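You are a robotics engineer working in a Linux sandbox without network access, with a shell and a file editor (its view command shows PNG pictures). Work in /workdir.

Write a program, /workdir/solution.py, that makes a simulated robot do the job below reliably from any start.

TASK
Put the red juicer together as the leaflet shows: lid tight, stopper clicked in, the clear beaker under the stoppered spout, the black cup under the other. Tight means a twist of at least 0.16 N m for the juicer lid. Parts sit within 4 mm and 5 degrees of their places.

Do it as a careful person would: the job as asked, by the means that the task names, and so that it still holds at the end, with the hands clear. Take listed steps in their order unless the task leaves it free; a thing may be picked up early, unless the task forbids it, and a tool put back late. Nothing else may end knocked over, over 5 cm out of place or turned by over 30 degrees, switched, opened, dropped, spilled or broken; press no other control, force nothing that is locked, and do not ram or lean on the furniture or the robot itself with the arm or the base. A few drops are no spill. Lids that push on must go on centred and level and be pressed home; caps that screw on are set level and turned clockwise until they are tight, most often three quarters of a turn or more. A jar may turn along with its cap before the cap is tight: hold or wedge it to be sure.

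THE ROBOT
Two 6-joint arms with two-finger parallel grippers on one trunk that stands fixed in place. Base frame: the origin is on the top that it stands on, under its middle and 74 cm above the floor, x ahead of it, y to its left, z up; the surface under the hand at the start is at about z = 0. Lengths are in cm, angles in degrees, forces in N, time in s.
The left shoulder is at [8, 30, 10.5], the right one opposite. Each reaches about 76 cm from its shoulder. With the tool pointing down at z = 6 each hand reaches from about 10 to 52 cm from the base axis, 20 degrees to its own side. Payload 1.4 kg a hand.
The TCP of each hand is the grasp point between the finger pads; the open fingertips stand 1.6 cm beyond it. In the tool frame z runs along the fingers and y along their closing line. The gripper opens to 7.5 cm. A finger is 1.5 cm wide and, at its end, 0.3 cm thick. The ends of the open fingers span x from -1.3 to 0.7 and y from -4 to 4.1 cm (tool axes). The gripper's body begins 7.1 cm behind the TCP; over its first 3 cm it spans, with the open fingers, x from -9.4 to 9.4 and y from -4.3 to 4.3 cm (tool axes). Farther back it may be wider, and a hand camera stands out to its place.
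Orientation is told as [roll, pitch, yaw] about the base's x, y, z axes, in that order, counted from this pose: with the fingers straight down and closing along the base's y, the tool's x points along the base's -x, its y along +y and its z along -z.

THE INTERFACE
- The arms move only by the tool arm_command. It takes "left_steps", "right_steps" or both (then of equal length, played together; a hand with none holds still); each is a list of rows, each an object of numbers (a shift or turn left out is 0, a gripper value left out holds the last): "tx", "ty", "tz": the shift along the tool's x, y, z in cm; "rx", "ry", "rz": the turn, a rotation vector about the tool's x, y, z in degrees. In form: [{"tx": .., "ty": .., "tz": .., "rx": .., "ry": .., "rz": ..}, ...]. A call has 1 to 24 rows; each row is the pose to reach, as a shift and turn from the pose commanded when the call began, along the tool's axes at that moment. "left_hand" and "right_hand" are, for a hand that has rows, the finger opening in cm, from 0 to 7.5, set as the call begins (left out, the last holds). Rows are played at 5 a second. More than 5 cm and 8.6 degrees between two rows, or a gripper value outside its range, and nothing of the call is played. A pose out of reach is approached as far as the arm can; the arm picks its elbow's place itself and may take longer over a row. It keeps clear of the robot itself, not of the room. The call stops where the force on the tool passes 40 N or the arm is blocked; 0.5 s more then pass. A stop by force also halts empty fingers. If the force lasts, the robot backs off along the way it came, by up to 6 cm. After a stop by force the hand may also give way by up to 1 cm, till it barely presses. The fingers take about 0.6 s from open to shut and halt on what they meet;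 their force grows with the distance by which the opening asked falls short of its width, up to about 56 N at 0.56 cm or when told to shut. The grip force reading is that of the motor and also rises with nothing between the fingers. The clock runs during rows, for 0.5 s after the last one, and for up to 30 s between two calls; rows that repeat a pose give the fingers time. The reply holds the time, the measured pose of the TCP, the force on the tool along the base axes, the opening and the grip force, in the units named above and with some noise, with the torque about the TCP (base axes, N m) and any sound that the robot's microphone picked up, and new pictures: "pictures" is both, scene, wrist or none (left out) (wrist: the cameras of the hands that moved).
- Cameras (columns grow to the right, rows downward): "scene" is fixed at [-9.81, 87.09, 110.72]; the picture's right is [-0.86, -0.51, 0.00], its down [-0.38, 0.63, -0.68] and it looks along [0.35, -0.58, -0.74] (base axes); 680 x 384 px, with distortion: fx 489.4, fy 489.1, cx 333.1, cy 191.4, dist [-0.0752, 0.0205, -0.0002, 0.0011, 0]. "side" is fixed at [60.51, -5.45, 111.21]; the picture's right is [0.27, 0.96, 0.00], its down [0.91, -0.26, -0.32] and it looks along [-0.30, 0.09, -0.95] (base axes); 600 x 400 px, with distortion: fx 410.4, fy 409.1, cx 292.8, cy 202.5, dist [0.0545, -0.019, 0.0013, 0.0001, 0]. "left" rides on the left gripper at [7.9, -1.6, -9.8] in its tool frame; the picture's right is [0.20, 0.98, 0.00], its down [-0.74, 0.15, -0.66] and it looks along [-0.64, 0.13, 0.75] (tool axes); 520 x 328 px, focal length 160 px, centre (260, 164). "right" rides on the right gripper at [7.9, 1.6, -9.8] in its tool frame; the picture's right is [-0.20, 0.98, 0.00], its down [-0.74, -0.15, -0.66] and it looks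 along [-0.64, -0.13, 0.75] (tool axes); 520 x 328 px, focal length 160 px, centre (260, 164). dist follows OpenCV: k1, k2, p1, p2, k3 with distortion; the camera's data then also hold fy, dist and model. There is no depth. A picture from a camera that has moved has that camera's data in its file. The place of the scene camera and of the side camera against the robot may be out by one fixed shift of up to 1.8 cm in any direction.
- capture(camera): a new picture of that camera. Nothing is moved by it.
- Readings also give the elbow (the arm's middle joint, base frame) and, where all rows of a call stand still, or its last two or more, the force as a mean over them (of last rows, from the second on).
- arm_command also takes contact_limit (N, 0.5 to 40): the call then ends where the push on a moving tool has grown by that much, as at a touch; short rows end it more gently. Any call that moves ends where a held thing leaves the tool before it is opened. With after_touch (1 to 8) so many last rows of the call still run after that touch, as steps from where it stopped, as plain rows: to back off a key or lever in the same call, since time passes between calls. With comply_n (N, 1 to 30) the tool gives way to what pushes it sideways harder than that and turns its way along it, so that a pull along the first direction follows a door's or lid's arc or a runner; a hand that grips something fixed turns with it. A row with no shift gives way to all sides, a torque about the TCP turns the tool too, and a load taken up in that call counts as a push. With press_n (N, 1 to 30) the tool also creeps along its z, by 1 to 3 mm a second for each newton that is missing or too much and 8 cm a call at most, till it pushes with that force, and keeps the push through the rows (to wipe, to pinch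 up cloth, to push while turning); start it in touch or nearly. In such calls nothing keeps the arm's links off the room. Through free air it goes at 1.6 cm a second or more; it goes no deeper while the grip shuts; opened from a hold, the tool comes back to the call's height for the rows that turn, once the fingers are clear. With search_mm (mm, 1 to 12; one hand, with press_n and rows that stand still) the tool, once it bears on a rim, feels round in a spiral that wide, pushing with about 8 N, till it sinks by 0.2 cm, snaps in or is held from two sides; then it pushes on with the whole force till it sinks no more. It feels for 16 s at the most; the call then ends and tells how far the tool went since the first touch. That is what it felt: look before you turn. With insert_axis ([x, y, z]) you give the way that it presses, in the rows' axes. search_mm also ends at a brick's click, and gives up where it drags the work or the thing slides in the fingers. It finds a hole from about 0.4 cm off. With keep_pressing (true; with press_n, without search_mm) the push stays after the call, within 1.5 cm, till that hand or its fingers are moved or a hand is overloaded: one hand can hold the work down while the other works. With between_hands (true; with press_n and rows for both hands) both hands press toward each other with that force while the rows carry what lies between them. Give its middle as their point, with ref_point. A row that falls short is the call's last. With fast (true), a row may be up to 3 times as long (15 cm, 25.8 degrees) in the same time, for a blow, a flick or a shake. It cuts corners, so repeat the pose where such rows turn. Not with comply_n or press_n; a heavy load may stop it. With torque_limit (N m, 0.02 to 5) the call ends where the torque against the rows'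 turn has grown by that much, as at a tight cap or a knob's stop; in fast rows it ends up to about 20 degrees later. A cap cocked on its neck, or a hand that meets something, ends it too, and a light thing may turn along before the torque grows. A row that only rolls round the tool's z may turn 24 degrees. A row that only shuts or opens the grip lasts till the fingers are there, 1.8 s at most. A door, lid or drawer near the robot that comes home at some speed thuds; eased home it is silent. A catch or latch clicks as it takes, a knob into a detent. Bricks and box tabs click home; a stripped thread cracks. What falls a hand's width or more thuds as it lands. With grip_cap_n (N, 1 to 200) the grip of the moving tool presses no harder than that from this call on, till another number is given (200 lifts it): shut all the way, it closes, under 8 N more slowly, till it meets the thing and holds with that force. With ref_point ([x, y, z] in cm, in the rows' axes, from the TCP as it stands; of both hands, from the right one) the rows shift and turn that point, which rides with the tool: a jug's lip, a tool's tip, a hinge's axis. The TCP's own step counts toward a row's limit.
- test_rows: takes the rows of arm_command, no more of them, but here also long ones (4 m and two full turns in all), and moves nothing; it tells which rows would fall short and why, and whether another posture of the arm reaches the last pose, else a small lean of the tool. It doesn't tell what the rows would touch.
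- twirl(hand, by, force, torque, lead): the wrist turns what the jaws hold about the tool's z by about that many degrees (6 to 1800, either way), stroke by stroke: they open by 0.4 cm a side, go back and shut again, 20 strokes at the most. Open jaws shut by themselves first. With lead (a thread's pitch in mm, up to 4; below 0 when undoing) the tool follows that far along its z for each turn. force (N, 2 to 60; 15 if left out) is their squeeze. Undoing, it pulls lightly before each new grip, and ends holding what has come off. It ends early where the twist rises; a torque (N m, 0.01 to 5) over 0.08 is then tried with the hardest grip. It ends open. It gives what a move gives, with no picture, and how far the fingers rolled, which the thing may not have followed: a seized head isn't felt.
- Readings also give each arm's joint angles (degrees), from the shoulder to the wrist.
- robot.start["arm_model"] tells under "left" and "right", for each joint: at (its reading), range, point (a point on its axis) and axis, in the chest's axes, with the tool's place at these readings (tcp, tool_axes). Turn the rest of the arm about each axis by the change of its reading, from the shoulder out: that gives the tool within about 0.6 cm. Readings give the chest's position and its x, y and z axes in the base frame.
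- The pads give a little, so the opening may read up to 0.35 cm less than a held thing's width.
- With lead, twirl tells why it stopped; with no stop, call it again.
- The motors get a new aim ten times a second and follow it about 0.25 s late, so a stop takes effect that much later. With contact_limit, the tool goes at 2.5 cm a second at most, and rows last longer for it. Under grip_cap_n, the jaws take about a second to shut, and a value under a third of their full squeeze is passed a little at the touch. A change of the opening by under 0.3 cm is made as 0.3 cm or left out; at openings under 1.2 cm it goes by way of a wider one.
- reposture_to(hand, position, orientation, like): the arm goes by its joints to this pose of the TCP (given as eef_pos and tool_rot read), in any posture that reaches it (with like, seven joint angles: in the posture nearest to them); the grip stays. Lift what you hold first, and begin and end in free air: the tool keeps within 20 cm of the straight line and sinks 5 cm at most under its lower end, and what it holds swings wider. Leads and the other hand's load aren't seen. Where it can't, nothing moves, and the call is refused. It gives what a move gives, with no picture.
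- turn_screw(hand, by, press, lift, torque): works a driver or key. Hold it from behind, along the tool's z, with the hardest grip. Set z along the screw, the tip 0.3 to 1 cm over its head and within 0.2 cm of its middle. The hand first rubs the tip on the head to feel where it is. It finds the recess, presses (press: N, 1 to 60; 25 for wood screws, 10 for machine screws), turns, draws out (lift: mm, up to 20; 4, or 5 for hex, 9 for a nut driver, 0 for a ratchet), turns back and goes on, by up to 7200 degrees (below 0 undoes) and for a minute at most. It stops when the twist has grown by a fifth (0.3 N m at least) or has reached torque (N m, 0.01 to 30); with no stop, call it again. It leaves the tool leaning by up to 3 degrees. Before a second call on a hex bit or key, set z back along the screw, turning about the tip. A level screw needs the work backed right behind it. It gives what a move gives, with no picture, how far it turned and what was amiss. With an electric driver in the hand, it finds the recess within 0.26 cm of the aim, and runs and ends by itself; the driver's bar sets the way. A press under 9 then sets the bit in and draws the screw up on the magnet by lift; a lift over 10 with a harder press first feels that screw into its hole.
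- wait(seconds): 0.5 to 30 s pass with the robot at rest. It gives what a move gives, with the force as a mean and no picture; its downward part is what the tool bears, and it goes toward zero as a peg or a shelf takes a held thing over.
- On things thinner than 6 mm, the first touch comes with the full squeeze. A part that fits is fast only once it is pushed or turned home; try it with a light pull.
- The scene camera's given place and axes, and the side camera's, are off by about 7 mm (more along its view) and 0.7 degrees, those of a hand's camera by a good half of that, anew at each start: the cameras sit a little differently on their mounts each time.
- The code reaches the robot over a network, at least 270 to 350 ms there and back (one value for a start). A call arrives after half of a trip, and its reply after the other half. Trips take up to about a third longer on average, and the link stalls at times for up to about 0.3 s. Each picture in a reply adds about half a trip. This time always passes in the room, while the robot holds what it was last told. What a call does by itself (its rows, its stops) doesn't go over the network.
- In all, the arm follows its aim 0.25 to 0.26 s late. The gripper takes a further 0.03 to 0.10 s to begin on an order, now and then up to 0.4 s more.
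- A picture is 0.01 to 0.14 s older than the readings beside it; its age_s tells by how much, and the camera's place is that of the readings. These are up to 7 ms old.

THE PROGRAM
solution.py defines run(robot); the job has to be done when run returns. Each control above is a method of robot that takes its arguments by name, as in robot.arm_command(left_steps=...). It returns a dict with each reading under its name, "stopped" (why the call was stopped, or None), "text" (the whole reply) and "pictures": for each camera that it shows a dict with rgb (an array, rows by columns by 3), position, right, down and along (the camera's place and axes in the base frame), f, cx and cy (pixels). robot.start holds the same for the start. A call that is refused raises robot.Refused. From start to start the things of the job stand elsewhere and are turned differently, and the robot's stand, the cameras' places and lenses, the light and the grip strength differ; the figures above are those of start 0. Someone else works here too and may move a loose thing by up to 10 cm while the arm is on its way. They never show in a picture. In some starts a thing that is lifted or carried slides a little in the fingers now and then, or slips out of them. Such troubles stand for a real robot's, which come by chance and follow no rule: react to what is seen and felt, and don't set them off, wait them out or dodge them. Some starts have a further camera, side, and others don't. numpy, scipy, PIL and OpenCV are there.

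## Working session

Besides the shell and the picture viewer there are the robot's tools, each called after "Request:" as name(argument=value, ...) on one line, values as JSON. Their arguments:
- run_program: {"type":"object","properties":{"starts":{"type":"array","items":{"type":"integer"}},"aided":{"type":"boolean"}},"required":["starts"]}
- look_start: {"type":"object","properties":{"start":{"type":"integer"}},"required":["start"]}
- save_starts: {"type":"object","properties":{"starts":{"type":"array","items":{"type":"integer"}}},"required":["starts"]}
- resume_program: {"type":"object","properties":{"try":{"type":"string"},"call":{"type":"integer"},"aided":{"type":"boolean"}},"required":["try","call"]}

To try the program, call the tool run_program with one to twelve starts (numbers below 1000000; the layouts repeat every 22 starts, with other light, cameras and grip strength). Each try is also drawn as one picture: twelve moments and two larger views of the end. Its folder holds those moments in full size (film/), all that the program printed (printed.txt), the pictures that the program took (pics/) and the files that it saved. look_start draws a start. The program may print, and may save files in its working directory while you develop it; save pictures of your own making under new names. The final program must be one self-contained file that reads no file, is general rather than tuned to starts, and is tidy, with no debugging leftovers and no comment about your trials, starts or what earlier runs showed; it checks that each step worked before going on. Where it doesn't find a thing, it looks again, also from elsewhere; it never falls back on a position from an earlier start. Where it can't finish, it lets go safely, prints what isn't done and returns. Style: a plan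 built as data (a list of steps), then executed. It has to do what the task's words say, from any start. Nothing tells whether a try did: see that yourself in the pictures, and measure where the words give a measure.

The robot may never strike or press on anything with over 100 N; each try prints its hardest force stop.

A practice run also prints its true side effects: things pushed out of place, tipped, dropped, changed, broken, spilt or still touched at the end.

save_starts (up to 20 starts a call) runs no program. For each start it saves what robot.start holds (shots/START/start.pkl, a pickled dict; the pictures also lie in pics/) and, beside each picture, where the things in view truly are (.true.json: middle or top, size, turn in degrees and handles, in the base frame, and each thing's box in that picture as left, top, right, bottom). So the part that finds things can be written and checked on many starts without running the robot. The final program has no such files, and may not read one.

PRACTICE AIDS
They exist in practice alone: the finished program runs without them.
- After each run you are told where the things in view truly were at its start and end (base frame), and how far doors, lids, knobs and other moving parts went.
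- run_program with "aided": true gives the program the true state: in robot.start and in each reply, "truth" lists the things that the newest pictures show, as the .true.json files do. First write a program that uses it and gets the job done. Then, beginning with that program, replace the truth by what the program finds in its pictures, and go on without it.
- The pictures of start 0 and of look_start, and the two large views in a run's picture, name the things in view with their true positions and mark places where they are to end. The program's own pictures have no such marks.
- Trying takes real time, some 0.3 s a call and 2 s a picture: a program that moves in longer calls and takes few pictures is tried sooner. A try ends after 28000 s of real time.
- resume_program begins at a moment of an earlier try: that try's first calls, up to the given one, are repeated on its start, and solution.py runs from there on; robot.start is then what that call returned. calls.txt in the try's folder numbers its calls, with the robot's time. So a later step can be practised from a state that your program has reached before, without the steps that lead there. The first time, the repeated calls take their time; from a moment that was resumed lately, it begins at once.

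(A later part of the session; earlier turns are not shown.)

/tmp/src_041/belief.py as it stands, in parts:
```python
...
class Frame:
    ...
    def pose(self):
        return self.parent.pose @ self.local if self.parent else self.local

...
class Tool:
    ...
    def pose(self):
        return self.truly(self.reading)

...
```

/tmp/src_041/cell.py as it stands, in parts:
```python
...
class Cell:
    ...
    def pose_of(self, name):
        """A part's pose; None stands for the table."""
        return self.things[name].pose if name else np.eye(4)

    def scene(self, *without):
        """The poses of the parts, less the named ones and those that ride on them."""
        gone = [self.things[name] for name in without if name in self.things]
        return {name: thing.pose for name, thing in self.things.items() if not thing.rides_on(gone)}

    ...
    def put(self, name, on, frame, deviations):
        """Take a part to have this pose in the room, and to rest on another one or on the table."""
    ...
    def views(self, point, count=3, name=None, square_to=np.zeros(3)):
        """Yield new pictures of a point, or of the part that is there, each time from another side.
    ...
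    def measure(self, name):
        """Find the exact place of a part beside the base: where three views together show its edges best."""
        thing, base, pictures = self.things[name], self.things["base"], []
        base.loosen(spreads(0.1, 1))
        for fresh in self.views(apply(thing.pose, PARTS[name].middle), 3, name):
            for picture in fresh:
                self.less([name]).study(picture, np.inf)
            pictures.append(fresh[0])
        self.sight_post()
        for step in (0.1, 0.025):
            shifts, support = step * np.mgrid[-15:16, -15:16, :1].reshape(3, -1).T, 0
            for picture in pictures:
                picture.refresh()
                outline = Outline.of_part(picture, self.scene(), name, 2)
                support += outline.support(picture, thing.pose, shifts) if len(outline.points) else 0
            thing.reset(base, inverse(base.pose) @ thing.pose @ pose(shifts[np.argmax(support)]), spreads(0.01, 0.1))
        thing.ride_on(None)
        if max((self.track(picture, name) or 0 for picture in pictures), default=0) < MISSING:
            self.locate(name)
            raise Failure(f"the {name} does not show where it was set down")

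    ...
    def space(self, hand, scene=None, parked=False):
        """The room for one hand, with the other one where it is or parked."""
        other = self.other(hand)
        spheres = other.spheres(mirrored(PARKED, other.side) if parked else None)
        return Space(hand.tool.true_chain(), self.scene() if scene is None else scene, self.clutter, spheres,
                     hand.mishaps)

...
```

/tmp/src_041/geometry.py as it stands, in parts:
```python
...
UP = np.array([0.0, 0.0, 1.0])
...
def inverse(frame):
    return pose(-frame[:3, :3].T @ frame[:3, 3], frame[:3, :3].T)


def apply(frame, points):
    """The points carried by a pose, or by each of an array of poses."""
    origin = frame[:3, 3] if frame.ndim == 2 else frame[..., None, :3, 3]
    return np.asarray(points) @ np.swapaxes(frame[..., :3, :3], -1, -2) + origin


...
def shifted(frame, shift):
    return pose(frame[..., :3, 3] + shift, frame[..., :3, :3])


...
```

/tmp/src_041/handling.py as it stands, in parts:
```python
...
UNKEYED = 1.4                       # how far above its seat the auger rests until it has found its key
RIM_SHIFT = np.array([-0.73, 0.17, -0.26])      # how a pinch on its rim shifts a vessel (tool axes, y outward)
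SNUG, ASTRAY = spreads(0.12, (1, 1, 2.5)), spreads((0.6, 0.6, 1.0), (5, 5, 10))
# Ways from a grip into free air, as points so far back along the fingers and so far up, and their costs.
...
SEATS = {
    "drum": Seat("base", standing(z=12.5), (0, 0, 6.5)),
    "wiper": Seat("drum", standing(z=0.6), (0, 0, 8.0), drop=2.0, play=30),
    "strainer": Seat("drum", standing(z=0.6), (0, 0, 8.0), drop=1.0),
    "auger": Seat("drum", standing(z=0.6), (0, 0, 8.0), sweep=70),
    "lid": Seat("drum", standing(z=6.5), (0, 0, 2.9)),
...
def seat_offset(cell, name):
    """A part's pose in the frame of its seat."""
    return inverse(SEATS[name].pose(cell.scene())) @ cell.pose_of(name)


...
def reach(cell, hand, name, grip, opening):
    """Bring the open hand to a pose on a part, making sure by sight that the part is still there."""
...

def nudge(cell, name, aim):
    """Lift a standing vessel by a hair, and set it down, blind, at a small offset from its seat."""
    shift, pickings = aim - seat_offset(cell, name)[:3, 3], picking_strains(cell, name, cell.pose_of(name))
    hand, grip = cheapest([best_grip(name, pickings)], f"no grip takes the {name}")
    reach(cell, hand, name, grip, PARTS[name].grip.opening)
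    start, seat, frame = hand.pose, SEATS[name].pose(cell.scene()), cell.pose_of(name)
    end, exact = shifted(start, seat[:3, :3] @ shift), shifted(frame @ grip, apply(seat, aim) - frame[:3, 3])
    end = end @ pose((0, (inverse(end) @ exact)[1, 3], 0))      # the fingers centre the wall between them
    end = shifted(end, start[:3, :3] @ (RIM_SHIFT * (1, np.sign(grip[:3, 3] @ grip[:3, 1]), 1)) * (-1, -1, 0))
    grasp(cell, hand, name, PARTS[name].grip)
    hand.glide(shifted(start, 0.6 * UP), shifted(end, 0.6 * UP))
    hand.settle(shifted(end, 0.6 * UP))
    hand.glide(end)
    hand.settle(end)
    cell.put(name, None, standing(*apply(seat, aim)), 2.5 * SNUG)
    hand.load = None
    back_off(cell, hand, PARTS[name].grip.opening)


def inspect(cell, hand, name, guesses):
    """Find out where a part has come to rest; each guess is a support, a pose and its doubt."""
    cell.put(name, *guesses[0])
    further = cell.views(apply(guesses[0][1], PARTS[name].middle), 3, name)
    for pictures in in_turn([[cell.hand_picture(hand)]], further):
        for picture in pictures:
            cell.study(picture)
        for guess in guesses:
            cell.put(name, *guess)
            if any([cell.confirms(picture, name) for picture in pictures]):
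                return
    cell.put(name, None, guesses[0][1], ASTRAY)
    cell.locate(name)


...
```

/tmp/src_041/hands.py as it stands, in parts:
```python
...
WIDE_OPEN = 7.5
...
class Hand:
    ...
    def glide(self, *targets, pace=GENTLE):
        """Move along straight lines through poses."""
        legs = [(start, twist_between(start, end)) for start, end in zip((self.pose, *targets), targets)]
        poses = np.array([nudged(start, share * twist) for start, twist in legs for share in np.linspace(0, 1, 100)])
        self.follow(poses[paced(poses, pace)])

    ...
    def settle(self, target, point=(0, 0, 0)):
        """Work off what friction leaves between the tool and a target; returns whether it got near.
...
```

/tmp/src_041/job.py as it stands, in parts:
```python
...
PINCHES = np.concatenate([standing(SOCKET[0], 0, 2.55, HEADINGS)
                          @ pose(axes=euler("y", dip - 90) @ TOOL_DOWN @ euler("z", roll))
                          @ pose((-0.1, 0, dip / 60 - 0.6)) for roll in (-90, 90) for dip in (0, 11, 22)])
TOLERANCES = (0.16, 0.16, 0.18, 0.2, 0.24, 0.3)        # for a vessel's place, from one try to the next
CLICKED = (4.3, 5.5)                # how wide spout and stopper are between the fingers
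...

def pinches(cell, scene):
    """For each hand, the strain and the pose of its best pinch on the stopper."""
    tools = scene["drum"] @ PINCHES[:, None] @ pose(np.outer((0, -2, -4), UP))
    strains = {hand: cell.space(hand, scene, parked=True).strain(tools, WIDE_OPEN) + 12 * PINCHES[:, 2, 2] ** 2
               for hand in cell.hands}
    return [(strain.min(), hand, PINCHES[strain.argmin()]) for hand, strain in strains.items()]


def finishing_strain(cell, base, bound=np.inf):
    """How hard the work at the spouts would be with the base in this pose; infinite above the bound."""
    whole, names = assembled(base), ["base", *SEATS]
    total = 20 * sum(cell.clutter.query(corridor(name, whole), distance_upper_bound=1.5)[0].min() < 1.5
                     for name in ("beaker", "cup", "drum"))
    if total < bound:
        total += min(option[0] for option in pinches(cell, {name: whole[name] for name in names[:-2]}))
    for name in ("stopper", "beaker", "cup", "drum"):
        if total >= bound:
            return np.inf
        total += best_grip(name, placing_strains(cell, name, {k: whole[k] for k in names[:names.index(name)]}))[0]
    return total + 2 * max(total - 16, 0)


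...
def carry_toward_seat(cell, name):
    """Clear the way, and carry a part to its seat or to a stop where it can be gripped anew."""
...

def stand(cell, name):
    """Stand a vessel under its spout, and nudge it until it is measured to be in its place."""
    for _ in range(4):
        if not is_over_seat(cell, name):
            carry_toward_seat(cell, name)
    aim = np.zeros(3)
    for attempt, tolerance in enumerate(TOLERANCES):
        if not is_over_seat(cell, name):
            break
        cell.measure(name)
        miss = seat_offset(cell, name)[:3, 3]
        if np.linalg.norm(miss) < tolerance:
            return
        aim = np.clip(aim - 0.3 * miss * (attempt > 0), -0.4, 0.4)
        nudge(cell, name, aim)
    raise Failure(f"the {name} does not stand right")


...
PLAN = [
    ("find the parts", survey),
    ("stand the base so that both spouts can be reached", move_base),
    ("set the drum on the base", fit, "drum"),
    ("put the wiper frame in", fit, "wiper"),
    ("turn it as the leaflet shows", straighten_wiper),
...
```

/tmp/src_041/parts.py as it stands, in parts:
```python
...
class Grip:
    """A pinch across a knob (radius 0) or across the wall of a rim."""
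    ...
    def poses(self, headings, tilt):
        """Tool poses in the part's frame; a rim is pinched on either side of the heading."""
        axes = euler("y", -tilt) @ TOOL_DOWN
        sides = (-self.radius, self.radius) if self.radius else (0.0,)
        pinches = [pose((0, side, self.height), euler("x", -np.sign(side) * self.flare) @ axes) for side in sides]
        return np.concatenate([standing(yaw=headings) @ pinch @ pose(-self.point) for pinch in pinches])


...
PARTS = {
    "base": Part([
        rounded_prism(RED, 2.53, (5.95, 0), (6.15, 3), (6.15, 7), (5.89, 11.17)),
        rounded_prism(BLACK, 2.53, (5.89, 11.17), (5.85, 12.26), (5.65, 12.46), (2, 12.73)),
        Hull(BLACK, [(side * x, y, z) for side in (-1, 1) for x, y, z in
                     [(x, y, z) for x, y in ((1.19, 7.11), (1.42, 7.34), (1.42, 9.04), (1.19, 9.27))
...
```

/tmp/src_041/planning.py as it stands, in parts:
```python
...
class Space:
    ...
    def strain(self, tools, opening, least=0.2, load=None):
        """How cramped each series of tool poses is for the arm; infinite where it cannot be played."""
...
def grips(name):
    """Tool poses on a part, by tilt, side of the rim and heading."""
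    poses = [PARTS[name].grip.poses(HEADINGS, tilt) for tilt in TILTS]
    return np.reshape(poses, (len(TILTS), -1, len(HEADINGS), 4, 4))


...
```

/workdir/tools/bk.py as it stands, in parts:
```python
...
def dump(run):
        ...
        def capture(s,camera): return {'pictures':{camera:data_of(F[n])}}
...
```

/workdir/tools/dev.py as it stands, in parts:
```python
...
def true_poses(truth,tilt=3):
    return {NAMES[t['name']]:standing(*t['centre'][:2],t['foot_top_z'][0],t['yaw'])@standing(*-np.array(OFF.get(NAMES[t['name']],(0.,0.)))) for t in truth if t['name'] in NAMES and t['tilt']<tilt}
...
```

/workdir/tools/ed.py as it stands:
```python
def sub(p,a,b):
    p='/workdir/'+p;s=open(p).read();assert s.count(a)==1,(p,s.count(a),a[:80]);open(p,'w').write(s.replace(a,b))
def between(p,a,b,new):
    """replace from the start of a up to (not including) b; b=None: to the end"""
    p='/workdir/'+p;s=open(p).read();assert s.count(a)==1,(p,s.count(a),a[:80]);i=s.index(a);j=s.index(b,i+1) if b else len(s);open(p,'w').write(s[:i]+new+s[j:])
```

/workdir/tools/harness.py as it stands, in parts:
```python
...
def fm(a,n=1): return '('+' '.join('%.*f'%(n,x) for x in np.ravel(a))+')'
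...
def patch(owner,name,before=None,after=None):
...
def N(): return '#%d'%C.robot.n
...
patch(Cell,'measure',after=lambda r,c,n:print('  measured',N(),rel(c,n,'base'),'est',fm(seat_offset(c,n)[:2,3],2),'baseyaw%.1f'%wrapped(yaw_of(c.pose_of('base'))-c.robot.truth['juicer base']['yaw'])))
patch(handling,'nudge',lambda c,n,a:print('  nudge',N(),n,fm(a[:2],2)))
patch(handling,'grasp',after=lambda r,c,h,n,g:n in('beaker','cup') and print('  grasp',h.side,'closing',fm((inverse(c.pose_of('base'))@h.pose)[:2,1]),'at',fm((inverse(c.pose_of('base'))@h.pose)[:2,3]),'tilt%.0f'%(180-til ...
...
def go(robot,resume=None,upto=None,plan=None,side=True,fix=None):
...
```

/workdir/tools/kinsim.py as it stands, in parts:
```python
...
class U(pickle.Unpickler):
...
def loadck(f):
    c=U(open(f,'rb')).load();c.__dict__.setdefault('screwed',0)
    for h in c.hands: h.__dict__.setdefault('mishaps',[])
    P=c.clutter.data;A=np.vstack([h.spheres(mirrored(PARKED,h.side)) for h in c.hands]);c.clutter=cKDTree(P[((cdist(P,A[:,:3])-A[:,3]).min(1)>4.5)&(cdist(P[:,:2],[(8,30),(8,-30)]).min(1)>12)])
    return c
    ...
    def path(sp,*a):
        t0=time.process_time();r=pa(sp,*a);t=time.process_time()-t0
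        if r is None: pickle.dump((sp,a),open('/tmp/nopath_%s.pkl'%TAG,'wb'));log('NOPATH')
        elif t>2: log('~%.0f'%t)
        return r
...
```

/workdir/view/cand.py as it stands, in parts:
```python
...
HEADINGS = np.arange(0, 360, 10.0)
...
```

```bash
cd /workdir; head -3 tools/bm.py tools/bv.py tools/by.py tools/bk.py | cut -c1-220; cat > solution.py <<'EOF'
def run(robot):
    seen={}
    for r in [robot.start]+[robot.capture(camera=c) for c in ('scene','side','left','right')]:
        for t in r.get('truth') or []: seen[t['name']]=t
    for n in ('juicer base','juicer drum','juice beaker','spout stopper','auger','pulp cup'):
        if n in seen: print(n,{k:v for k,v in seen[n].items() if k not in('name',)})
EOF
ls runs/041_start241/pics | tail -50 | grep png | tr '\n' ' '
```

```text
==> tools/bm.py <==
"""cache the pictures of each logged measure() -> /tmp/bm_k.pkl"""
from by import *
import re;Cell.study=Cell.study.__wrapped__

==> tools/bv.py <==
from dev import *
from cell import *
import parts,vision

==> tools/by.py <==
"""per-picture base yaw fits -> /tmp/by_k.pkl"""
from harness import *
from PIL import Image

==> tools/bk.py <==
"""shadow replay of the beaker steps of aided runs -> /tmp/bk/*.pkl (cell without beaker, pictures, true pose in the base)"""
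import os
for k in('OPENBLAS_NUM_THREADS','OMP_NUM_THREADS'): os.environ[k]='1'
556_right.png 557_scene.png 558_side.png 559_scene.png 560_side.png 563_left.png 565_left.png 569_left.png 571_left.png 582_left.png 586_left.png 590_right.png 591_scene.png 592_side.png 596_left.png 597_scene.png 598_side.png 600_left.png 601_scene.png 602_side.png 605_right.png 606_scene.png 607_side.png 609_scene.png 610_side.png 
```

Request:
resume_program(try="041_start241", call=514, aided=true)

```text
start 241: the program ran to its end; ended at 987 s after 4 calls; force stops 0; side effects: none; picture: runs/042_start241/film.png
truly, at the start (base frame, cm): juicer base middle [38.1, 17.3, 9.0], turned 107.0 degrees; juicer drum middle [37.9, 60.9, 3.8], turned -5.0 degrees; wiper frame middle [11.4, 47.5, 2.5], turned -152.0 degrees; juicer strainer middle [22.1, 32.5, 3.2], turned -82.0 degrees; auger middle [15.9, 20.3, 3.7], turned 172.0 degrees; hopper middle [14.4, -14.4, 2.6], turned 27.0 degrees; pusher middle [43.7, 33.7, 4.5], turned 15.0 degrees; juice beaker middle [29.9, 43.1, 5.3], turned 163.0 degrees; pulp cup middle [19.8, 6.8, 5.3], turned 66.0 degrees; juicer lid middle [43.2, -1.6, 3.8], turned -91.0 degrees; spout stopper middle [30.5, 4.4, 1.3], turned -94.0 degrees; beet shot bottle middle [37.0, -26.5, 4.1], turned -121.0 degrees; melon shot bottle middle [43.0, -34.2, 4.1], turned -113.0 degrees; berry shot bottle middle [45.5, -27.0, 4.1], turned -80.0 degrees; coconut shot bottle middle [34.0, -34.0, 4.1], turned -117.0 degrees; carrot shot bottle middle [28.5, -26.0, 4.1], turned -84.0 degrees
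truly, at the end (base frame, cm): juicer base middle [37.9, 17.4, 9.0], turned 105.0 degrees; juicer drum middle [38.3, 17.3, 16.3], turned 106.0 degrees; wiper frame middle [39.4, 17.9, 15.6], turned 107.0 degrees; juicer strainer middle [39.3, 17.9, 16.3], turned -61.0 degrees; auger middle [39.3, 17.8, 16.8], turned 161.0 degrees; hopper middle [39.3, 17.8, 26.9], turned 151.0 degrees; pusher middle [39.4, 17.9, 25.8], turned -1.0 degrees; juice beaker middle [42.3, 7.7, 5.3], turned 119.0 degrees; pulp cup middle [19.8, 6.8, 5.3], turned 66.0 degrees; juicer lid middle [39.2, 17.9, 22.5], turned -24.0 degrees; spout stopper middle [41.8, 9.1, 16.2], turned -109.0 degrees; leaflet middle [61.3, 51.1, 13.3], turned -90.0 degrees; carrot shot bottle middle [28.5, -26.0, 4.1], turned -84.0 degrees; beet shot bottle middle [37.0, -26.5, 4.1], turned -121.0 degrees
juicer base {'centre': [37.9, 17.4, 9.0], 'size': [12.4, 15.8, 18.0], 'yaw': 105.0, 'tilt': 0, 'foot_top_z': [0.0, 18.0]}
juicer drum {'centre': [38.3, 17.3, 16.3], 'size': [21.1, 15.0, 7.5], 'yaw': 106.0, 'tilt': 0, 'foot_top_z': [12.5, 20.0]}
juice beaker {'centre': [42.3, 7.7, 5.3], 'size': [7.0, 7.0, 10.5], 'yaw': 119.0, 'tilt': 0, 'foot_top_z': [0.0, 10.5]}
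spout stopper {'centre': [41.8, 9.1, 16.2], 'size': [2.3, 2.3, 2.5], 'yaw': -109.0, 'tilt': 0, 'foot_top_z': [14.9, 17.4]}
auger {'centre': [39.3, 17.8, 16.8], 'size': [6.5, 6.5, 7.4], 'yaw': 161.0, 'tilt': 0, 'foot_top_z': [13.1, 20.5]}
pulp cup {'centre': [19.8, 6.8, 5.3], 'size': [7.0, 7.0, 10.5], 'yaw': 66.0, 'tilt': 0, 'foot_top_z': [0.0, 10.5]}
```

```bash
cd /workdir; cp view/sol_041.py solution.py; for d in runs/03[0-4]_start*; do [ -f $d/dev.txt ] && grep -q measured $d/dev.txt && { echo "== $d"; grep -E "measured|nudge|grasp" $d/dev.txt | sed -E 's/ +/ /g; s/ t0//g; s/closing//; s/ 0\.0\)/)/g; s/ -0\.0\)/)/g; s/measured #[0-9]+/M/; s/nudge #[0-9]+/N/' | awk '/^ grasp/{printf " g%s%s%s", substr($2,1,1), $3 $4, $NF; next} /^ N/{printf " N%s %s", $3, $4; next} {printf "\n%s", $0}' | cut -c1-170; echo; }; done | head -150
```

```text
== runs/030_start72

 STOP #131 stopped in row 7 (right hand): the held thing left the tool; the commanded pose is now the measured one

== runs/032_start0
 gr(-1.0-0.2)tilt35
 STOP #124 stopped in row 18 (right hand): the held thing left the tool; the commanded pose is now the measured one gl(-0.90.4)tilt20 gl(0.2-0.1)tilt79

== runs/034_start118

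 STOP #235 stopped in row 9 (right hand): the torque grew by the amount asked; the commanded pose is now the measured one
 STOP #362 stopped in row 2 (left hand): it sank and bears again, or is held from two sides; the commanded pose is now the measured one
 feel #362 5.0 [('stopped', 'stopped in row 2 (left hand): it sank and bears again, or is held from two sides; the commanded pose is now the measured one'), ('the left to
 M bea true(-11.1 -0.2) err(-0.0 0.1) est (-0.33 -0.16) baseyaw0.3 N(0.00 0.00) gl(-0.90.4)tilt50
 M bea true(-11.0) err(0.0 0.0) est (-0.19 0.01) baseyaw0.4 N(0.06 -0.00) gl(-1.00.3)tilt50
 M bea true(-10.8 0.2) err(-0.0 0.0) est (-0.04 0.20) baseyaw0.2 N(0.07 -0.06) gl(-1.00.3)tilt50
 M bea true(-10.9) err(-0.1 0.1) est (-0.19 0.08) baseyaw0.7 N(0.12 -0.09) gl(-1.00.3)tilt50
 M bea true(-10.8 -0.1) err(-0.0) est (-0.03 -0.13) baseyaw0.3 gr(-1.0-0.1)tilt35
 M cup true(10.8) err(0.0 -0.1) est (0.00 -0.12) baseyaw0.7

== runs/034_start119

 STOP #214 stopped in row 9 (left hand): the torque grew by the amount asked; the commanded pose is now the measured one gl(-0.90.5)tilt50
 M bea true(-10.9 -0.5) err(0.1 0.1) est (-0.06 -0.41) baseyaw0.6 N(0.00 0.00) gl(-1.00.2)tilt50
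 M bea true(-10.8) err(0.0 0.1) est (-0.03 0.06) baseyaw0.5 gr(-0.3-1.0)tilt40
 M cup true(10.7 -0.2) err(0.1 0.1) est (-0.05 -0.16) baseyaw0.1 N(0.00 0.00) gl(-1.0-0.2)tilt35
 M cup true(10.6 -0.1) err(0.1 0.0) est (-0.13 -0.07) baseyaw0.3

== runs/034_start121

 STOP #108 stopped in row 2 (left hand): it sank and bears again, or is held from two sides; the commanded pose is now the measured one
 feel #108 5.0 [('stopped', 'stopped in row 2 (left hand): it sank and bears again, or is held from two sides; the commanded pose is now the measured one'), ('the left to
 STOP #253 stopped in row 10 (left hand): the torque grew by the amount asked; the commanded pose is now the measured one
 STOP #287 stopped in row 2 (left hand): it sank and bears again, or is held from two sides; the commanded pose is now the measured one
 feel #287 5.0 [('stopped', 'stopped in row 2 (left hand): it sank and bears again, or is held from two sides; the commanded pose is now the measured one'), ('the left to
 STOP #367 stopped in row 2 (left hand): it sank and bears again, or is held from two sides; the commanded pose is now the measured one
 feel #367 5.0 [('stopped', 'stopped in row 2 (left hand): it sank and bears again, or is held from two sides; the commanded pose is now the measured one'), ('the left to
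 M bea true(-11.1 -0.2) err(0.0 -0.1) est (-0.27 -0.27) baseyaw0.5 N(0.00 0.00) gl(-1.00.2)tilt50
 M bea true(-10.7 0.2) err(-0.0 -0.1) est (0.07 0.08) baseyaw0.2 gl(-0.50.9)tilt45
 M cup true(10.7 0.0) err(0.1) est (-0.03 0.01) baseyaw0.1

== runs/034_start124

 STOP #266 stopped in row 9 (left hand): the torque grew by the amount asked; the commanded pose is now the measured one
 STOP #366 stopped in row 2 (right hand): it sank and bears again, or is held from two sides; the commanded pose is now the measured one
 feel #366 5.0 [('stopped', 'stopped in row 2 (right hand): it sank and bears again, or is held from two sides; the commanded pose is now the measured one'), ('the right 
 M bea true(-11.0 0.4) err(-0.1 -0.1) est (-0.26 0.33) baseyaw0.2 N(0.00 0.00) gr(1.00.2)tilt50
 M bea true(-10.6 -0.2) err(-0.1) est (0.15 -0.23) baseyaw0.0 N(-0.04 0.07) gr(0.90.3)tilt50
 M bea true(-11.1 -0.2) err(-0.0 0.2) est (-0.33 -0.01) baseyaw0.0 N(0.05 0.07) gr(0.90.3)tilt50
 M bea true(-11.0 -0.2) err(-0.1 0.2) est (-0.29 0.01) baseyaw0.2 N(0.14 0.07) gr(0.90.3)tilt50
 M bea true(-10.7 -0.4) err(-0.1 -0.1) est (0.05 -0.42) baseyaw-0.1 N(0.12 0.20) gr(0.90.3)tilt50
 M bea true(-10.5 0.3) err(-0.0 0.1) est (0.26 0.45) baseyaw-0.0 N(0.05 0.06) gr(1.00.2)tilt50
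 M bea true(-11.0 -0.1) err(0.0 0.1) est (-0.15 -0.03) baseyaw0.1 gl(0.1-1.0)tilt45
 M cup true(10.8) err(0.0 0.1) est (0.03 0.08) baseyaw-0.4

== runs/034_start126

 STOP #278 stopped in row 9 (left hand): the torque grew by the amount asked; the commanded pose is now the measured one
 STOP #315 stopped in row 2 (left hand): it sank and bears again, or is held from two sides; the commanded pose is now the measured one
 feel #315 5.0 [('stopped', 'stopped in row 2 (left hand): it sank and bears again, or is held from two sides; the commanded pose is now the measured one'), ('the left to
 M bea true(-10.6 0.5) err(0.1) est (0.22 0.47) baseyaw-0.2 N(0.00 0.00) gr(1.00.2)tilt50
 M bea true(-10.4 0.1) err(0.1 0.0) est (0.43 0.15) baseyaw-0.5 N(-0.13 -0.05) gr(1.00.3)tilt55
 M bea true(-11.0 -0.2) err(0.1) est (-0.11 -0.17) baseyaw-0.3 N(-0.09 0.01) gr(1.00.3)tilt50
 M bea true(-10.8 -0.2) err(0.0 0.0) est (0.02 -0.19) baseyaw-0.4 gr(0.7-0.8)tilt60
 M cup true(10.9 0.1) err(-0.0 -0.0) est (0.06 0.04) baseyaw-0.1

== runs/034_start128

 STOP #122 stopped in row 2 (right hand): it sank and bears again, or is held from two sides; the commanded pose is now the measured one
 feel #122 7.0 [('stopped', 'stopped in row 2 (right hand): it sank and bears again, or is held from two sides; the commanded pose is now the measured one'), ('the right 
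 STOP #208 stopped in row 6 (right hand): the held thing left the tool; the commanded pose is now the measured one gl(0.4-0.9)tilt20
 STOP #247 stopped in row 5 (left hand): the held thing left the tool; the commanded pose is now the measured one
 STOP #315 stopped in row 2 (right hand): it sank and bears again, or is held from two sides; the commanded pose is now the measured one
 feel #315 5.0 [('stopped', 'stopped in row 2 (right hand): it sank and bears again, or is held from two sides; the commanded pose is now the measured one'), ('the right 
 STOP #359 stopped in row 9 (right hand): the torque grew by the amount asked; the commanded pose is now the measured one
 STOP #536 stopped in row 2 (right hand): it sank and bears again, or is held from two sides; the commanded pose is now the measured one
 feel #536 5.0 [('stopped', 'stopped in row 2 (right hand): it sank and bears again, or is held from two sides; the commanded pose is now the measured one'), ('the right 
 M bea true(-10.7 0.2) err(-0.1 -0.1) est (0.03 0.11) baseyaw-0.4 gr(0.80.6)tilt45
 M cup true(10.8) err(0.0 0.1) est (0.05 0.11) baseyaw-0.4

== runs/034_start130

 STOP #234 stopped in row 10 (left hand): the torque grew by the amount asked; the commanded pose is now the measured one gl(-0.9-0.4)tilt50
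 STOP #359 stopped in row 5 (left hand): the held thing left the tool; the commanded pose is now the measured one gl(0.4-0.9)tilt40
 M bea true(-11.2 -0.2) err(0.0 0.1) est (-0.33 -0.15) baseyaw0.3 N(0.00 0.00) gl(-1.00.2)tilt50
 M bea true(-10.4) err(0.0 0.0) est (0.45 0.00) baseyaw-0.1 N(-0.13 -0.00) gl(-1.00.3)tilt55
 M bea true(-10.7) err(0.0 0.0) est (0.15 -0.01) baseyaw0.1 gl(0.40.9)tilt35
 M cup true(10.6 -0.2) err(0.0 -0.1) est (-0.17 -0.36) baseyaw0.4 N(0.00 0.00) gl(-1.0-0.2)tilt35
 M cup true(10.3 -0.1) err(0.1 -0.1) est (-0.42 -0.22) baseyaw0.0 N(0.13 0.07) gl(-1.0-0.2)tilt40
 M cup true(10.6) err(0.1 -0.1) est (-0.17 -0.14) baseyaw-0.0 N(0.18 0.11) gl(-1.00.1)tilt35
 M cup true(11.0 -0.1) err(0.0 -0.1) est (0.18 -0.21) baseyaw-0.1 N(0.00 0.00) gl(-1.0-0.2)tilt35
 M cup true(10.5 0.0) err(0.1 -0.1) est (-0.23 -0.13) baseyaw0.1 N(0.07 0.04) gl(-1.0-0.2)tilt40
 M cup true(10.7 0.2) err(-0.0 -0.1) est (-0.09 0.02) baseyaw-0.0

== runs/034_start131

 STOP #284 stopped in row 9 (left hand): the torque grew by the amount asked; the commanded pose is now the measured one
 STOP #385 stopped in row 2 (right hand): it sank and bears again, or is held from two sides; the commanded pose is now the measured one
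 feel #385 5.0 [('stopped', 'stopped in row 2 (right hand): it sank and bears again, or is held from two sides; the commanded pose is now the measured one'), ('the right 
 M bea true(-10.5 -0.2) err(-0.1 0.1) est (0.15 -0.06) baseyaw-0.0 N(0.00 0.00) gr(0.90.3)tilt50
 M bea true(-10.7 -0.4) err(-0.2 0.1) est (-0.07 -0.34) baseyaw-0.1 N(0.02 0.10) gr(0.90.4)tilt50
 M bea true(-10.5 0.2) err(-0.1 0.1) est (0.19 0.32) baseyaw-0.1 N(-0.04 0.01) gr(1.00.2)tilt50
 M bea true(-10.5 -0.1) err(-0.1 0.0) est (0.20 -0.01) baseyaw-0.1 N(-0.10 0.01) gr(1.00.2)tilt50
 M bea true(-10.6) err(-0.2 0.2) est (0.05 0.13) baseyaw-0.1 gl(0.8-0.7)tilt35
 M cup true(10.7 0.1) err(0.1 -0.1) est (-0.05 0.09) baseyaw-0.2
```

```bash
cd /workdir; cat tools/bk.py tools/bm.py; ls /tmp/bm_* /tmp/bk 2>/dev/null | head -30 | tr '\n' ' '
```

```text
"""shadow replay of the beaker steps of aided runs -> /tmp/bk/*.pkl (cell without beaker, pictures, true pose in the base)"""
import os
for k in('OPENBLAS_NUM_THREADS','OMP_NUM_THREADS'): os.environ[k]='1'
from kinsim import *
cv2.setNumThreads(1)
def captures(run):
    L=pickle.load(open(f'/workdir/runs/{run}/log.pkl','rb'));caps=[x[0] for x in L if x[1]=='capture']
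    fs=sorted(glob.glob(f'/workdir/runs/{run}/pics/*.png'),key=lambda f:int(os.path.basename(f).split('_')[0]))
    return L,dict(zip(caps,fs[len(fs)-len(caps):]))
def data_of(f):
    d=json.load(open(f[:-4]+'.json'));d['rgb']=cv2.imread(f)[...,::-1];return d
def dump(run):
    c=loadck(f'/workdir/runs/{run}/ck11.pkl');n0=c.robot.n;T=dict(c.robot.truth);L,F=captures(run);pics=[];k=0;c.things.pop('beaker');c.things.pop('cup');last=None
    class R:
        def capture(s,camera): return {'pictures':{camera:data_of(F[n])}}
    c.robot=R()
    for h in c.hands: h.robot=c.robot
    def flush():
        nonlocal pics,k
        if sum(p.size[0]==520 for p in pics)>1:
            r=c.robot;c.robot=None
            for h in c.hands: h.robot=None
            pickle.dump((c,pics,last),open(f'/tmp/bk/{run}_{k}.pkl','wb'));k+=1;c.robot=r
            for h in c.hands: h.robot=r
        pics=[]
    for n,name,kw,r in L:
        if n<=n0: continue
        for t in r.get('truth') or []: T[t['name']]=t
        if name=='arm_command':
            for h in c.hands: h.tool.moved_to(read_pose(r,h.side));h.opening=r[h.side+'_grip_width']
            if min(h.opening for h in c.hands)<1: flush()
        elif name=='capture':
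            cam=kw['camera'];h=next((h for h in c.hands if h.side==cam),None)
            p=c.hand_picture(h,lasting=True) if h else c.hide_robot(Picture(data_of(F[n]),c.cameras[cam]));p.name='%s%d'%(cam,n)
            P=true_poses(T.values(),99);b=inverse(P['base'])@P['beaker']
            c.study(p,np.inf)
            if min(x.opening for x in c.hands)>7 and abs(b[0,3]+10.8)<2 and abs(b[1,3])<2: pics.append(p);last=b
    flush()
if __name__=='__main__':
    os.makedirs('/tmp/bk',exist_ok=True)
    for run in sys.argv[1:]: dump(run)
"""cache the pictures of each logged measure() -> /tmp/bm_k.pkl"""
from by import *
import re;Cell.study=Cell.study.__wrapped__
k=int(sys.argv[1]);out=[]
for run in sorted(glob.glob('runs/02[679]_start*'))[k::2]:
    txt=open(run+'/dev.txt').read();M=[(int(a),b) for a,b in re.findall(r'  measured #(\d+) (...)',txt)]
    if not M: continue
    L=pickle.load(open(run+'/log.pkl','rb'));hc=[n for n,k_,kw,r in L if k_=='capture' and kw['camera'] in SIDES]
    groups={tuple([x for x in hc if x<=n][-3:]):{'bea':'beaker','cup':'cup'}[v] for n,v in M};pics=[]
    for n,c,p,T,h in shots(run,min(g[0] for g in groups)):
        g=next((g for g in groups if n in g),None)
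        if not g: continue
        v=groups[g];P=true_poses(T.values(),99);B=c.pose_of('base')
        if n==g[0]:
            pics=[];c.things['base'].loosen(spreads(.1,1))
            for w in('beaker','cup'): c.put(w,None,shifted(P[w],(B-P['base'])[:3,3]),spreads(.3,0))
        if h.opening>7.3: h.check_mount(p)
        p.camera=h.camera.frozen();c.less([v]).study(p,np.inf);pics.append(p)
        if n==g[-1]:
            for p in pics: p.refresh();p.camera=None;p.__dict__.pop('edge_distances',None);p.image=np.float16(p.image)
            B=c.pose_of('base');sc=c.scene();sc[v]=shifted(P[v],(B-P['base'])[:3,3]*(1,1,0));out.append((run[-11:],n,v,pics,sc,T['juicer base']['yaw']))
pickle.dump(out,open('/tmp/bm_%d.pkl'%k,'wb'));print(len(out),T['juice beaker'],T['pulp cup'])
/tmp/bm_0.pkl /tmp/bm_1.pkl  /tmp/bk: 027_start46_0.pkl 027_start46_1.pkl 027_start46_2.pkl 027_start54_0.pkl 027_start54_1.pkl 027_start54_2.pkl 027_start54_3.pkl 027_start54_4.pkl 027_start59_2.pkl 027_start59_3.pkl 027_start60_1.pkl 027_start60_2.pkl 027_start60_3.pkl 027_start61_1.pkl 027_start61_2.pkl 027_start61_3.pkl 027_start61_4.pkl 027_start63_1.pkl 027_start63_2.pkl 027_start65_1.pkl 027_start65_2.pkl 027_start65_3.pkl 027_start65_4.pkl 
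```

```bash
cd /workdir; cat > tools/nm.py <<'EOF'
"""nm.py RUNPREFIX: calls at which a measure (4 view triples in a row) ends, and reviews (R)"""
import sys,glob,re
for d in sorted(glob.glob('runs/%s_start*'%sys.argv[1])):
    s=''.join('C' if 'capture' in l else 'a' for l in open(d+'/calls.txt') if l[:1].isdigit())
    print(d[-3:],len(s),' '.join(str(m.end()) +('R' if s[m.end():m.end()+2]=='CC' else '') for m in re.finditer(r'(a{1,6}CCC){4}',s)))
EOF
for r in 033 035 041; do tools/py tools/nm.py $r; done
```

```text
220 532 
221 848 
222 637 
223 543 
224 640 
225 606 
226 521 
227 599 
228 301 
229 593 362 408 440 469R 517 549 590
230 767 529 565 599 631 666 708R
231 754 407 444 481 513 547 583 620 653 690R 751
232 494 376 407 440R 491
233 459 372 403R 456
234 495 398 437R 492
235 484 401 438R 481
236 735 436 470 503 540 580R 631 666 699 732
237 711 492 522 557R 608 640 674 708
238 537 417 449 481R 534
239 477 389 423R 474
240 600 404 434 462R 521 558 597
241 565 407 440 474 514R 562
242 783 420 451 487 519 555 590 622 659 695 731R 780
243 765 421 453 490 525 563R 645 683 717 752
```

```bash
cd /workdir; sed -n 1,132p src/kinematics.py | grep -n -A28 "^FINGER" | head -70; cat > /tmp/q2.py <<'EOF'
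from kinsim import *
for L in range(22):
    out=[]
    for name,k in (('beaker',13),('cup',14)):
        c=loadck('/tmp/ks_%d_%d.pkl'%(L,k));F=c.pose_of(name);B=c.pose_of('base');best=[]
        for h in (3,4.5,6,7.5):
            g=Grip(0,h,6.2,7.5,1.1,20);tl=np.arange(30,81,5);G=np.concatenate([g.poses(HEADINGS,t) for t in tl]);T=F@G
            ser=np.stack([T,shifted(T,.6*UP),T@pose(-2.5*UP),T@pose(-5*UP)],1)
            st={hd:c.space(hd,parked=True).strain(ser,7.5,0.0) for hd in c.hands};hd=min(st,key=lambda x:st[x].min());i=st[hd].argmin()
            R=inverse(B)@T[i];best.append('%s%4.1f t%d h%4.0f'%(hd.side[0],st[hd].min(),tl[i//36],np.degrees(np.arctan2(R[1,2],R[0,2]))) if np.isfinite(st[hd].min()) else '      -        ')
        out.append('|'.join(best))
    print('%2d'%L,' || '.join(out),flush=True)
EOF
tools/py /tmp/q2.py
```

```text
14:FINGER = ([(0.68, 0, 1.62), (0.68, 0.22, 1.62), (-0.4, 0, 1.62), (-0.4, 0.22, 1.62), *KNEE],
15-          [*KNEE, (0.7, 2.35, -5.15), (0.7, 0.5, -6.8), (0.7, 2.45, -6.8), (-8.6, 0.35, -6.6), (-8.6, 2.45, -6.8)])
16:FINGER_EDGES = np.array([[(0.66, 0.66, -1.0), (0.66, 0.24, 1.3)], [(0.7, 2.1, -4.75), (0.7, 0.8, -1.6)],
17-                         [(-1.6, -0.02, 0.3), (-5.0, 0.2, -3.4)], [(0.46, 0.17, 1.64), (0.46, 0.09, 1.64)]])
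18-HAND_CAMERA = np.array([8.5, -1.75, -10.6])       # the middle of its housing
19-
20-
21-def beads(start, end, radius):
22-    """Spheres (x, y, z, radius) that stand in for a rod."""
23-    count = int(np.linalg.norm(np.subtract(end, start)) / radius) + 2
24-    return np.c_[np.linspace(start, end, count), np.full(count, radius)]
25-
26-
27-def carried(frames, spheres):
28-    points = apply(frames, spheres[:, :3])
29-    return np.concatenate([points, np.broadcast_to(spheres[:, 3:], (*points.shape[:-1], 1))], axis=-1)
30-
31-
32:FINGER_SPHERES = np.vstack([
33-    beads((0.54, 0.12, 1.47), (-0.3, 0.12, 1.47), 0.14), beads((0.46, 0.15, 1.1), (0.35, 0.33, -1.2), 0.25),
34-    beads((-0.5, 0.14, 1.15), (-2.7, 0.25, -1.3), 0.22), beads((-0.3, 0.22, 0.2), (-1.2, 0.3, -1.3), 0.3),
35-    beads((0.28, 0.38, -1.5), (0.25, 1.88, -5.1), 0.43), beads((0.25, 0.55, -2.2), (0.25, 0.9, -6.2), 0.45),
36-    beads((-2.8, 0.5, -1.9), (-8.0, 0.9, -6.2), 0.55), beads((-1.1, 0.6, -2.2), (-1.8, 1.3, -5.0), 0.7),
37-    beads((-0.4, 1.5, -5.9), (-7.8, 1.5, -6.4), 1.1)])
38-PALM_SPHERES = np.vstack(
39-    [beads((x, -3.2, -8.2), (x, 3.2, -8.2), 1.8) for x in (-1.1, -4.4, -7.6)]
40-    + [beads((-4.4, 0, -11), (-4.4, 0, -17), 3.5)])
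41-MAST_SPHERES = np.vstack([beads((0, 0, 0), (0, 0, 1), 5.8), beads((0, 0, 6), (-11, 0, 37), 3.5),
42-                          beads((-11, 0, 37), (-10, 0, 62), 5)])
43-
44-
45-class Chain:
46-    """An arm's kinematics: a turntable, three parallel hinges, a sideways hinge and a roll."""
47-
48-    def __init__(self, side, start):
49-        model = start["arm_model"][side]
50-        chest = pose(start["chest position"], np.transpose(start["chest axes"]))
51-        self.mirror = np.array([SIDES[side], 1, 1, 1, SIDES[side], SIDES[side]])
52-        angles = np.radians(self.joints(model["at"]))
53-        points = apply(chest, model["point"])[JOINTS]
54-        roll_axis = chest[:3, :3] @ model["axis"][-1]
55-        wrist = points[5] + roll_axis * ((points[4] - points[5]) @ roll_axis)
56-        self.limits = np.sort(self.joints(np.transpose(model["range"])).T)
57-        self.foot = points[0] * (1, 1, 0)
58-        self.wrist = np.array(model["tool_axes"]) @ (chest[:3, :3].T @ (wrist - chest[:3, 3]) - model["tcp"])
59-        # In the arm's upright plane a point is the complex number reach + i * height.
60-        knots = (np.vstack([points[1:4], wrist]) - self.foot) @ (np.cos(angles[0]), -np.sin(angles[0]), 1j)
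 0       -        |l 5.0 t60 h  29|l 4.1 t65 h  29|l 4.1 t60 h   9 ||       -        |r 4.9 t55 h 159|r 4.7 t65 h 139|r 4.1 t50 h 159
 1       -        |r 4.3 t60 h   1|r 3.8 t65 h   1|r 3.7 t60 h  11 ||       -        |      -        |l26.8 t70 h -99|l19.3 t75 h -99
 2       -        |l 4.4 t60 h  10|l 3.7 t65 h  -0|l 3.8 t65 h  -0 ||       -        |r 7.2 t60 h 130|r 5.9 t65 h 130|r 6.2 t70 h 130
 3       -        |r 4.5 t60 h -23|r 3.8 t65 h -23|r 3.9 t65 h -23 ||       -        |l 5.2 t55 h-153|l 5.1 t55 h-153|l 4.4 t55 h-153
 4       -        |r 4.9 t60 h -31|r 4.3 t65 h -41|r 4.3 t55 h -21 ||       -        |l 4.1 t55 h-171|l 3.8 t65 h-161|l 3.7 t55 h-171
 5       -        |l 4.6 t60 h  23|l 3.8 t65 h  23|l 3.9 t65 h  23 ||       -        |r 6.1 t60 h 143|r 5.7 t55 h 143|r 5.2 t55 h 143Traceback (most recent call last):
  File "/tmp/q2.py", line 5, in <module>
    c=loadck('/tmp/ks_%d_%d.pkl'%(L,k));F=c.pose_of(name);B=c.pose_of('base');best=[]
  File "/workdir/tools/kinsim.py", line 14, in loadck
    c=U(open(f,'rb')).load();c.__dict__.setdefault('screwed',0)
        ~~~~^^^^^^^^
FileNotFoundError: [Errno 2] No such file or directory: '/tmp/ks_6_14.pkl'
```

```bash
cd /workdir; sed -i 's/for L in range(22):/for L in range(7,22):/; s/for h in (3,4.5,6,7.5)/for h in (5,6.5,8)/' /tmp/q2.py; tools/py /tmp/q2.py; grep -h "STEP 1[234]" runs/034_start124/dev.txt runs/034_start131/dev.txt runs/034_start130/dev.txt
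```

```text
 7 l 6.4 t60 h  48|l 6.7 t60 h  48|l 6.9 t60 h  48 || r 3.8 t60 h 178|r 3.6 t65 h 178|r 3.9 t65 h 178
 8 l 4.9 t60 h  25|l 4.1 t65 h  25|l 4.3 t65 h  25 || r 4.3 t60 h 155|r 4.1 t60 h 155|r 4.1 t50 h 175
 9 l 6.0 t55 h  33|l 5.9 t60 h  33|l 5.7 t55 h  33 || r 3.8 t60 h-177|r 3.6 t65 h 173|r 3.9 t65 h-177
10 r 4.2 t60 h  -4|r 3.7 t65 h  -4|r 3.8 t65 h -14 || l 6.5 t60 h-124|l 6.1 t65 h-124|l 5.9 t50 h-154
11 l 6.5 t60 h  50|l 6.8 t60 h  50|l 7.0 t60 h  50 || r 4.2 t60 h 160|r 3.7 t65 h 170|r 4.1 t65 h 170
12 l 5.5 t60 h  33|l 5.3 t65 h  43|l 4.9 t55 h  13 || r 3.8 t60 h 173|r 3.7 t65 h 163|r 4.0 t60 h 173
13 l 5.4 t60 h  35|l 5.3 t60 h  35|l 5.3 t60 h  35 || r 4.1 t60 h 165|r 3.7 t65 h 165|r 4.0 t65 h 165
14 r 4.1 t60 h -18|r 3.7 t65 h -28|r 3.9 t60 h -18 || l 4.6 t55 h-158|l 4.6 t60 h-148|l 4.4 t50 h-158
15 l 4.0 t60 h  13|l 3.5 t65 h  13|l 3.8 t65 h  13 || r 5.2 t55 h 153|r 5.2 t55 h 153|r 4.9 t50 h 153
16 r 4.9 t60 h -40|r 4.3 t65 h -40|r 4.6 t65 h -40 || l 4.4 t60 h-150|l 4.1 t65 h-150|l 4.4 t65 h-150
17 r 4.3 t60 h -22|r 3.9 t65 h -32|r 4.1 t60 h -22 || l 7.1 t60 h-132|l 6.7 t65 h-132|l 5.4 t40 h-172
18 r 4.6 t60 h -35|r 4.2 t65 h -35|r 4.4 t55 h -15 || l 4.3 t60 h-165|l 3.9 t65 h-165|l 4.1 t60 h-165
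19 l 4.4 t60 h  20|l 3.8 t65 h  20|l 4.0 t65 h  20 || r 4.8 t55 h 160|r 4.7 t50 h 160|r 4.6 t55 h 160
20 l 5.5 t60 h  40|l 5.4 t60 h  40|l 5.5 t60 h  40 || r 5.7 t60 h 140|r 4.8 t65 h 140|r 5.1 t70 h 150
21 r 4.1 t60 h -17|r 3.7 t65 h -27|r 3.9 t60 h -17 || l 4.4 t55 h-167|l 4.3 t60 h-147|l 4.0 t50 h-167
STEP 12 stand beaker call 383 sim724 real1147 cpu84
STEP 13 stand cup call 655 sim1253 real1807 cpu151
STEP 14 finish call 702 sim1341 real1939 cpu167
STEP 12 stand beaker call 401 sim733 real1109 cpu70
STEP 13 stand cup call 586 sim1077 real1556 cpu118
STEP 14 finish call 635 sim1172 real1669 cpu131
STEP 12 stand beaker call 347 sim655 real975 cpu91
STEP 13 stand cup call 475 sim856 real1224 cpu122
STEP 14 finish call 742 sim1398 real1893 cpu185
```

```bash
cd /workdir; cat > /tmp/e5.py <<'EOF'
from ed import *
between('src/handling.py', 'def nudge(cell, name, aim):', 'def inspect(', '')
sub('src/handling.py', "RIM_SHIFT = np.array([-0.73, 0.17, -0.26])      # how a pinch on its rim shifts a vessel (tool axes, y outward)\n", '')
between('src/job.py', 'def pinches(cell, scene):', 'def finishing_strain', '''def head_on(cell, scene, name, grips, least, awkward=0):
    """For each hand, the strain and the pose of its best grip that the open fingers slide straight onto."""
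    tools = scene[name] @ grips[:, None] @ pose(np.outer((0, -2, -4), UP))
    strains = {hand: cell.space(hand, scene, parked=True).strain(tools, WIDE_OPEN, least) + awkward
               for hand in cell.hands}
    return [(strain.min(), hand, grips[strain.argmin()]) for hand, strain in strains.items()]


def pinches(cell, scene):
    return head_on(cell, scene, "drum", PINCHES, 0.2, 12 * PINCHES[:, 2, 2] ** 2)


''')
sub('src/job.py', 'def stand(cell, name):', '''def nudge(cell, name, aim):
    """Lift a standing vessel by a hair, and set it down at a small offset from its seat."""
    shift = apply(SEATS[name].pose(cell.scene()), aim) - cell.pose_of(name)[:3, 3]
    strain, hand, grip = min(head_on(cell, cell.scene(), name, GIRTH_GRIPS, 0), key=lambda option: option[0])
    if np.isinf(strain):
        return carry_toward_seat(cell, name)
    reach(cell, hand, name, grip, WIDE_OPEN)
    start = hand.pose
    centring = pose((0, (inverse(start) @ cell.pose_of(name) @ grip)[1, 3], 0))
    end = shifted(start @ centring, shift)
    grasp(cell, hand, name, GIRTH)
    hand.glide(shifted(start, HAIR), shifted(end, HAIR))
    hand.settle(shifted(end, HAIR))
    hand.glide(end)
    hand.settle(end)
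    cell.put(name, None, cell.pose_of(name), 2.5 * SNUG)
    hand.load = None
    back_off(cell, hand, WIDE_OPEN)


def stand(cell, name):''')
sub('src/job.py', "TOLERANCES = (", """GIRTH = Grip(0, 7.0, 6.6, WIDE_OPEN, 1.1, 15)    # across a standing vessel; a pinch on its rim would swing it
GIRTH_GRIPS = np.concatenate([GIRTH.poses(HEADINGS, tilt) for tilt in range(50, 76, 5)])
HAIR = 0.4 * UP
TOLERANCES = (""")
sub('src/cell.py', "self.views(apply(thing.pose, PARTS[name].middle), 3, name):\n            for picture in fresh:\n                self.less", "self.views(apply(thing.pose, PARTS[name].middle), 5, name):\n            for picture in fresh:\n                self.less")
sub('tools/harness.py', "patch(handling,'nudge',", "patch(Cell,'measure',lambda c,n:pickle.dump((c,n),open('m%d.pkl'%c.robot.n,'wb')))\npatch(job,'nudge',")
EOF
tools/py /tmp/e5.py; cat > tools/nx.py <<'EOF'
"""dev plan: full job, with extra nudges to random aims"""
from harness import *
import handling
def tru(c,n):
    T=true_poses(c.robot.truth.values(),99);return (inverse(T['base'])@T[n])[:2,3]-SEATS[n].local[:2,3]
def extra(c,name,k):
    rng=np.random.default_rng(c.robot.n)
    for i in range(k):
        aim=np.r_[rng.uniform(-.4,.4,2),0]*(i<k-1);job.nudge(c,name,aim);c.measure(name)
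G=job.grasp
def grasp(c,h,n,g):
    before=tru(c,n);e=seat_offset(c,n)[:2,3];G(c,h,n,g);c.robot.capture(camera='side');print('  G',N(),n,'est',fm(e,2),'true',fm(before,2),'->',fm(tru(c,n),2),'w',h.opening)
job.grasp=grasp
B=job.back_off
def back_off(c,h,o):
    if c.step in(12,13,14,15):
        n='beaker' if c.step<14 else 'cup';c.robot.capture(camera='side');a=tru(c,n);B(c,h,o);c.robot.capture(camera='side');print('  B',N(),n,'est',fm(seat_offset(c,n)[:2,3],2),'true',fm(a,2),'->',fm(tru(c,n),2))
    else: B(c,h,o)
job.back_off=back_off
PLANX=job.PLAN[:13]+[('x',extra,'beaker',3)]+job.PLAN[13:14]+[('x',extra,'cup',2)]+job.PLAN[14:]
EOF
cat > solution.py <<'EOF'
import sys
sys.path[:0]=['/workdir/tools','/workdir/src']
def run(robot):
    from nx import go,PLANX
    go(robot,plan=PLANX)
EOF
tools/py -c "import nx; print('ok')"; grep -n "nudge" tools/kinsim.py; timeout 500 tools/ks.sh '' 1 7 9 6 2>&1 | cut -c1-220
```

```text
ok
1 ok t38 move-15(0 0)(t4) stay dru:l10>(28 52) dru:l45 wip:l45 str:l50 aug:l55 lid:r55 hop:l55 pus:l65 cup:r35>(48 -22) sto:r45 bea:r50 cup:r60
6 ok t27 stay dru:l60 wip:r55 str:r55 aug:r60 lid:r55 hop:r55 pus:r65 sto:l45 bea:l50 cup:r50
7 ok t26 stay dru:l45>(36 60) dru:l45 wip:l45 str:l45 aug:l55 lid:l45 hop:l55 pus:l60 sto:l50 bea:l45 cup:r45
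9 ok t25 stay dru:l40 wip:l40 str:l40 aug:l55 lid:l45 hop:l50 pus:l60 sto:l50 bea:l40 cup:r40
```

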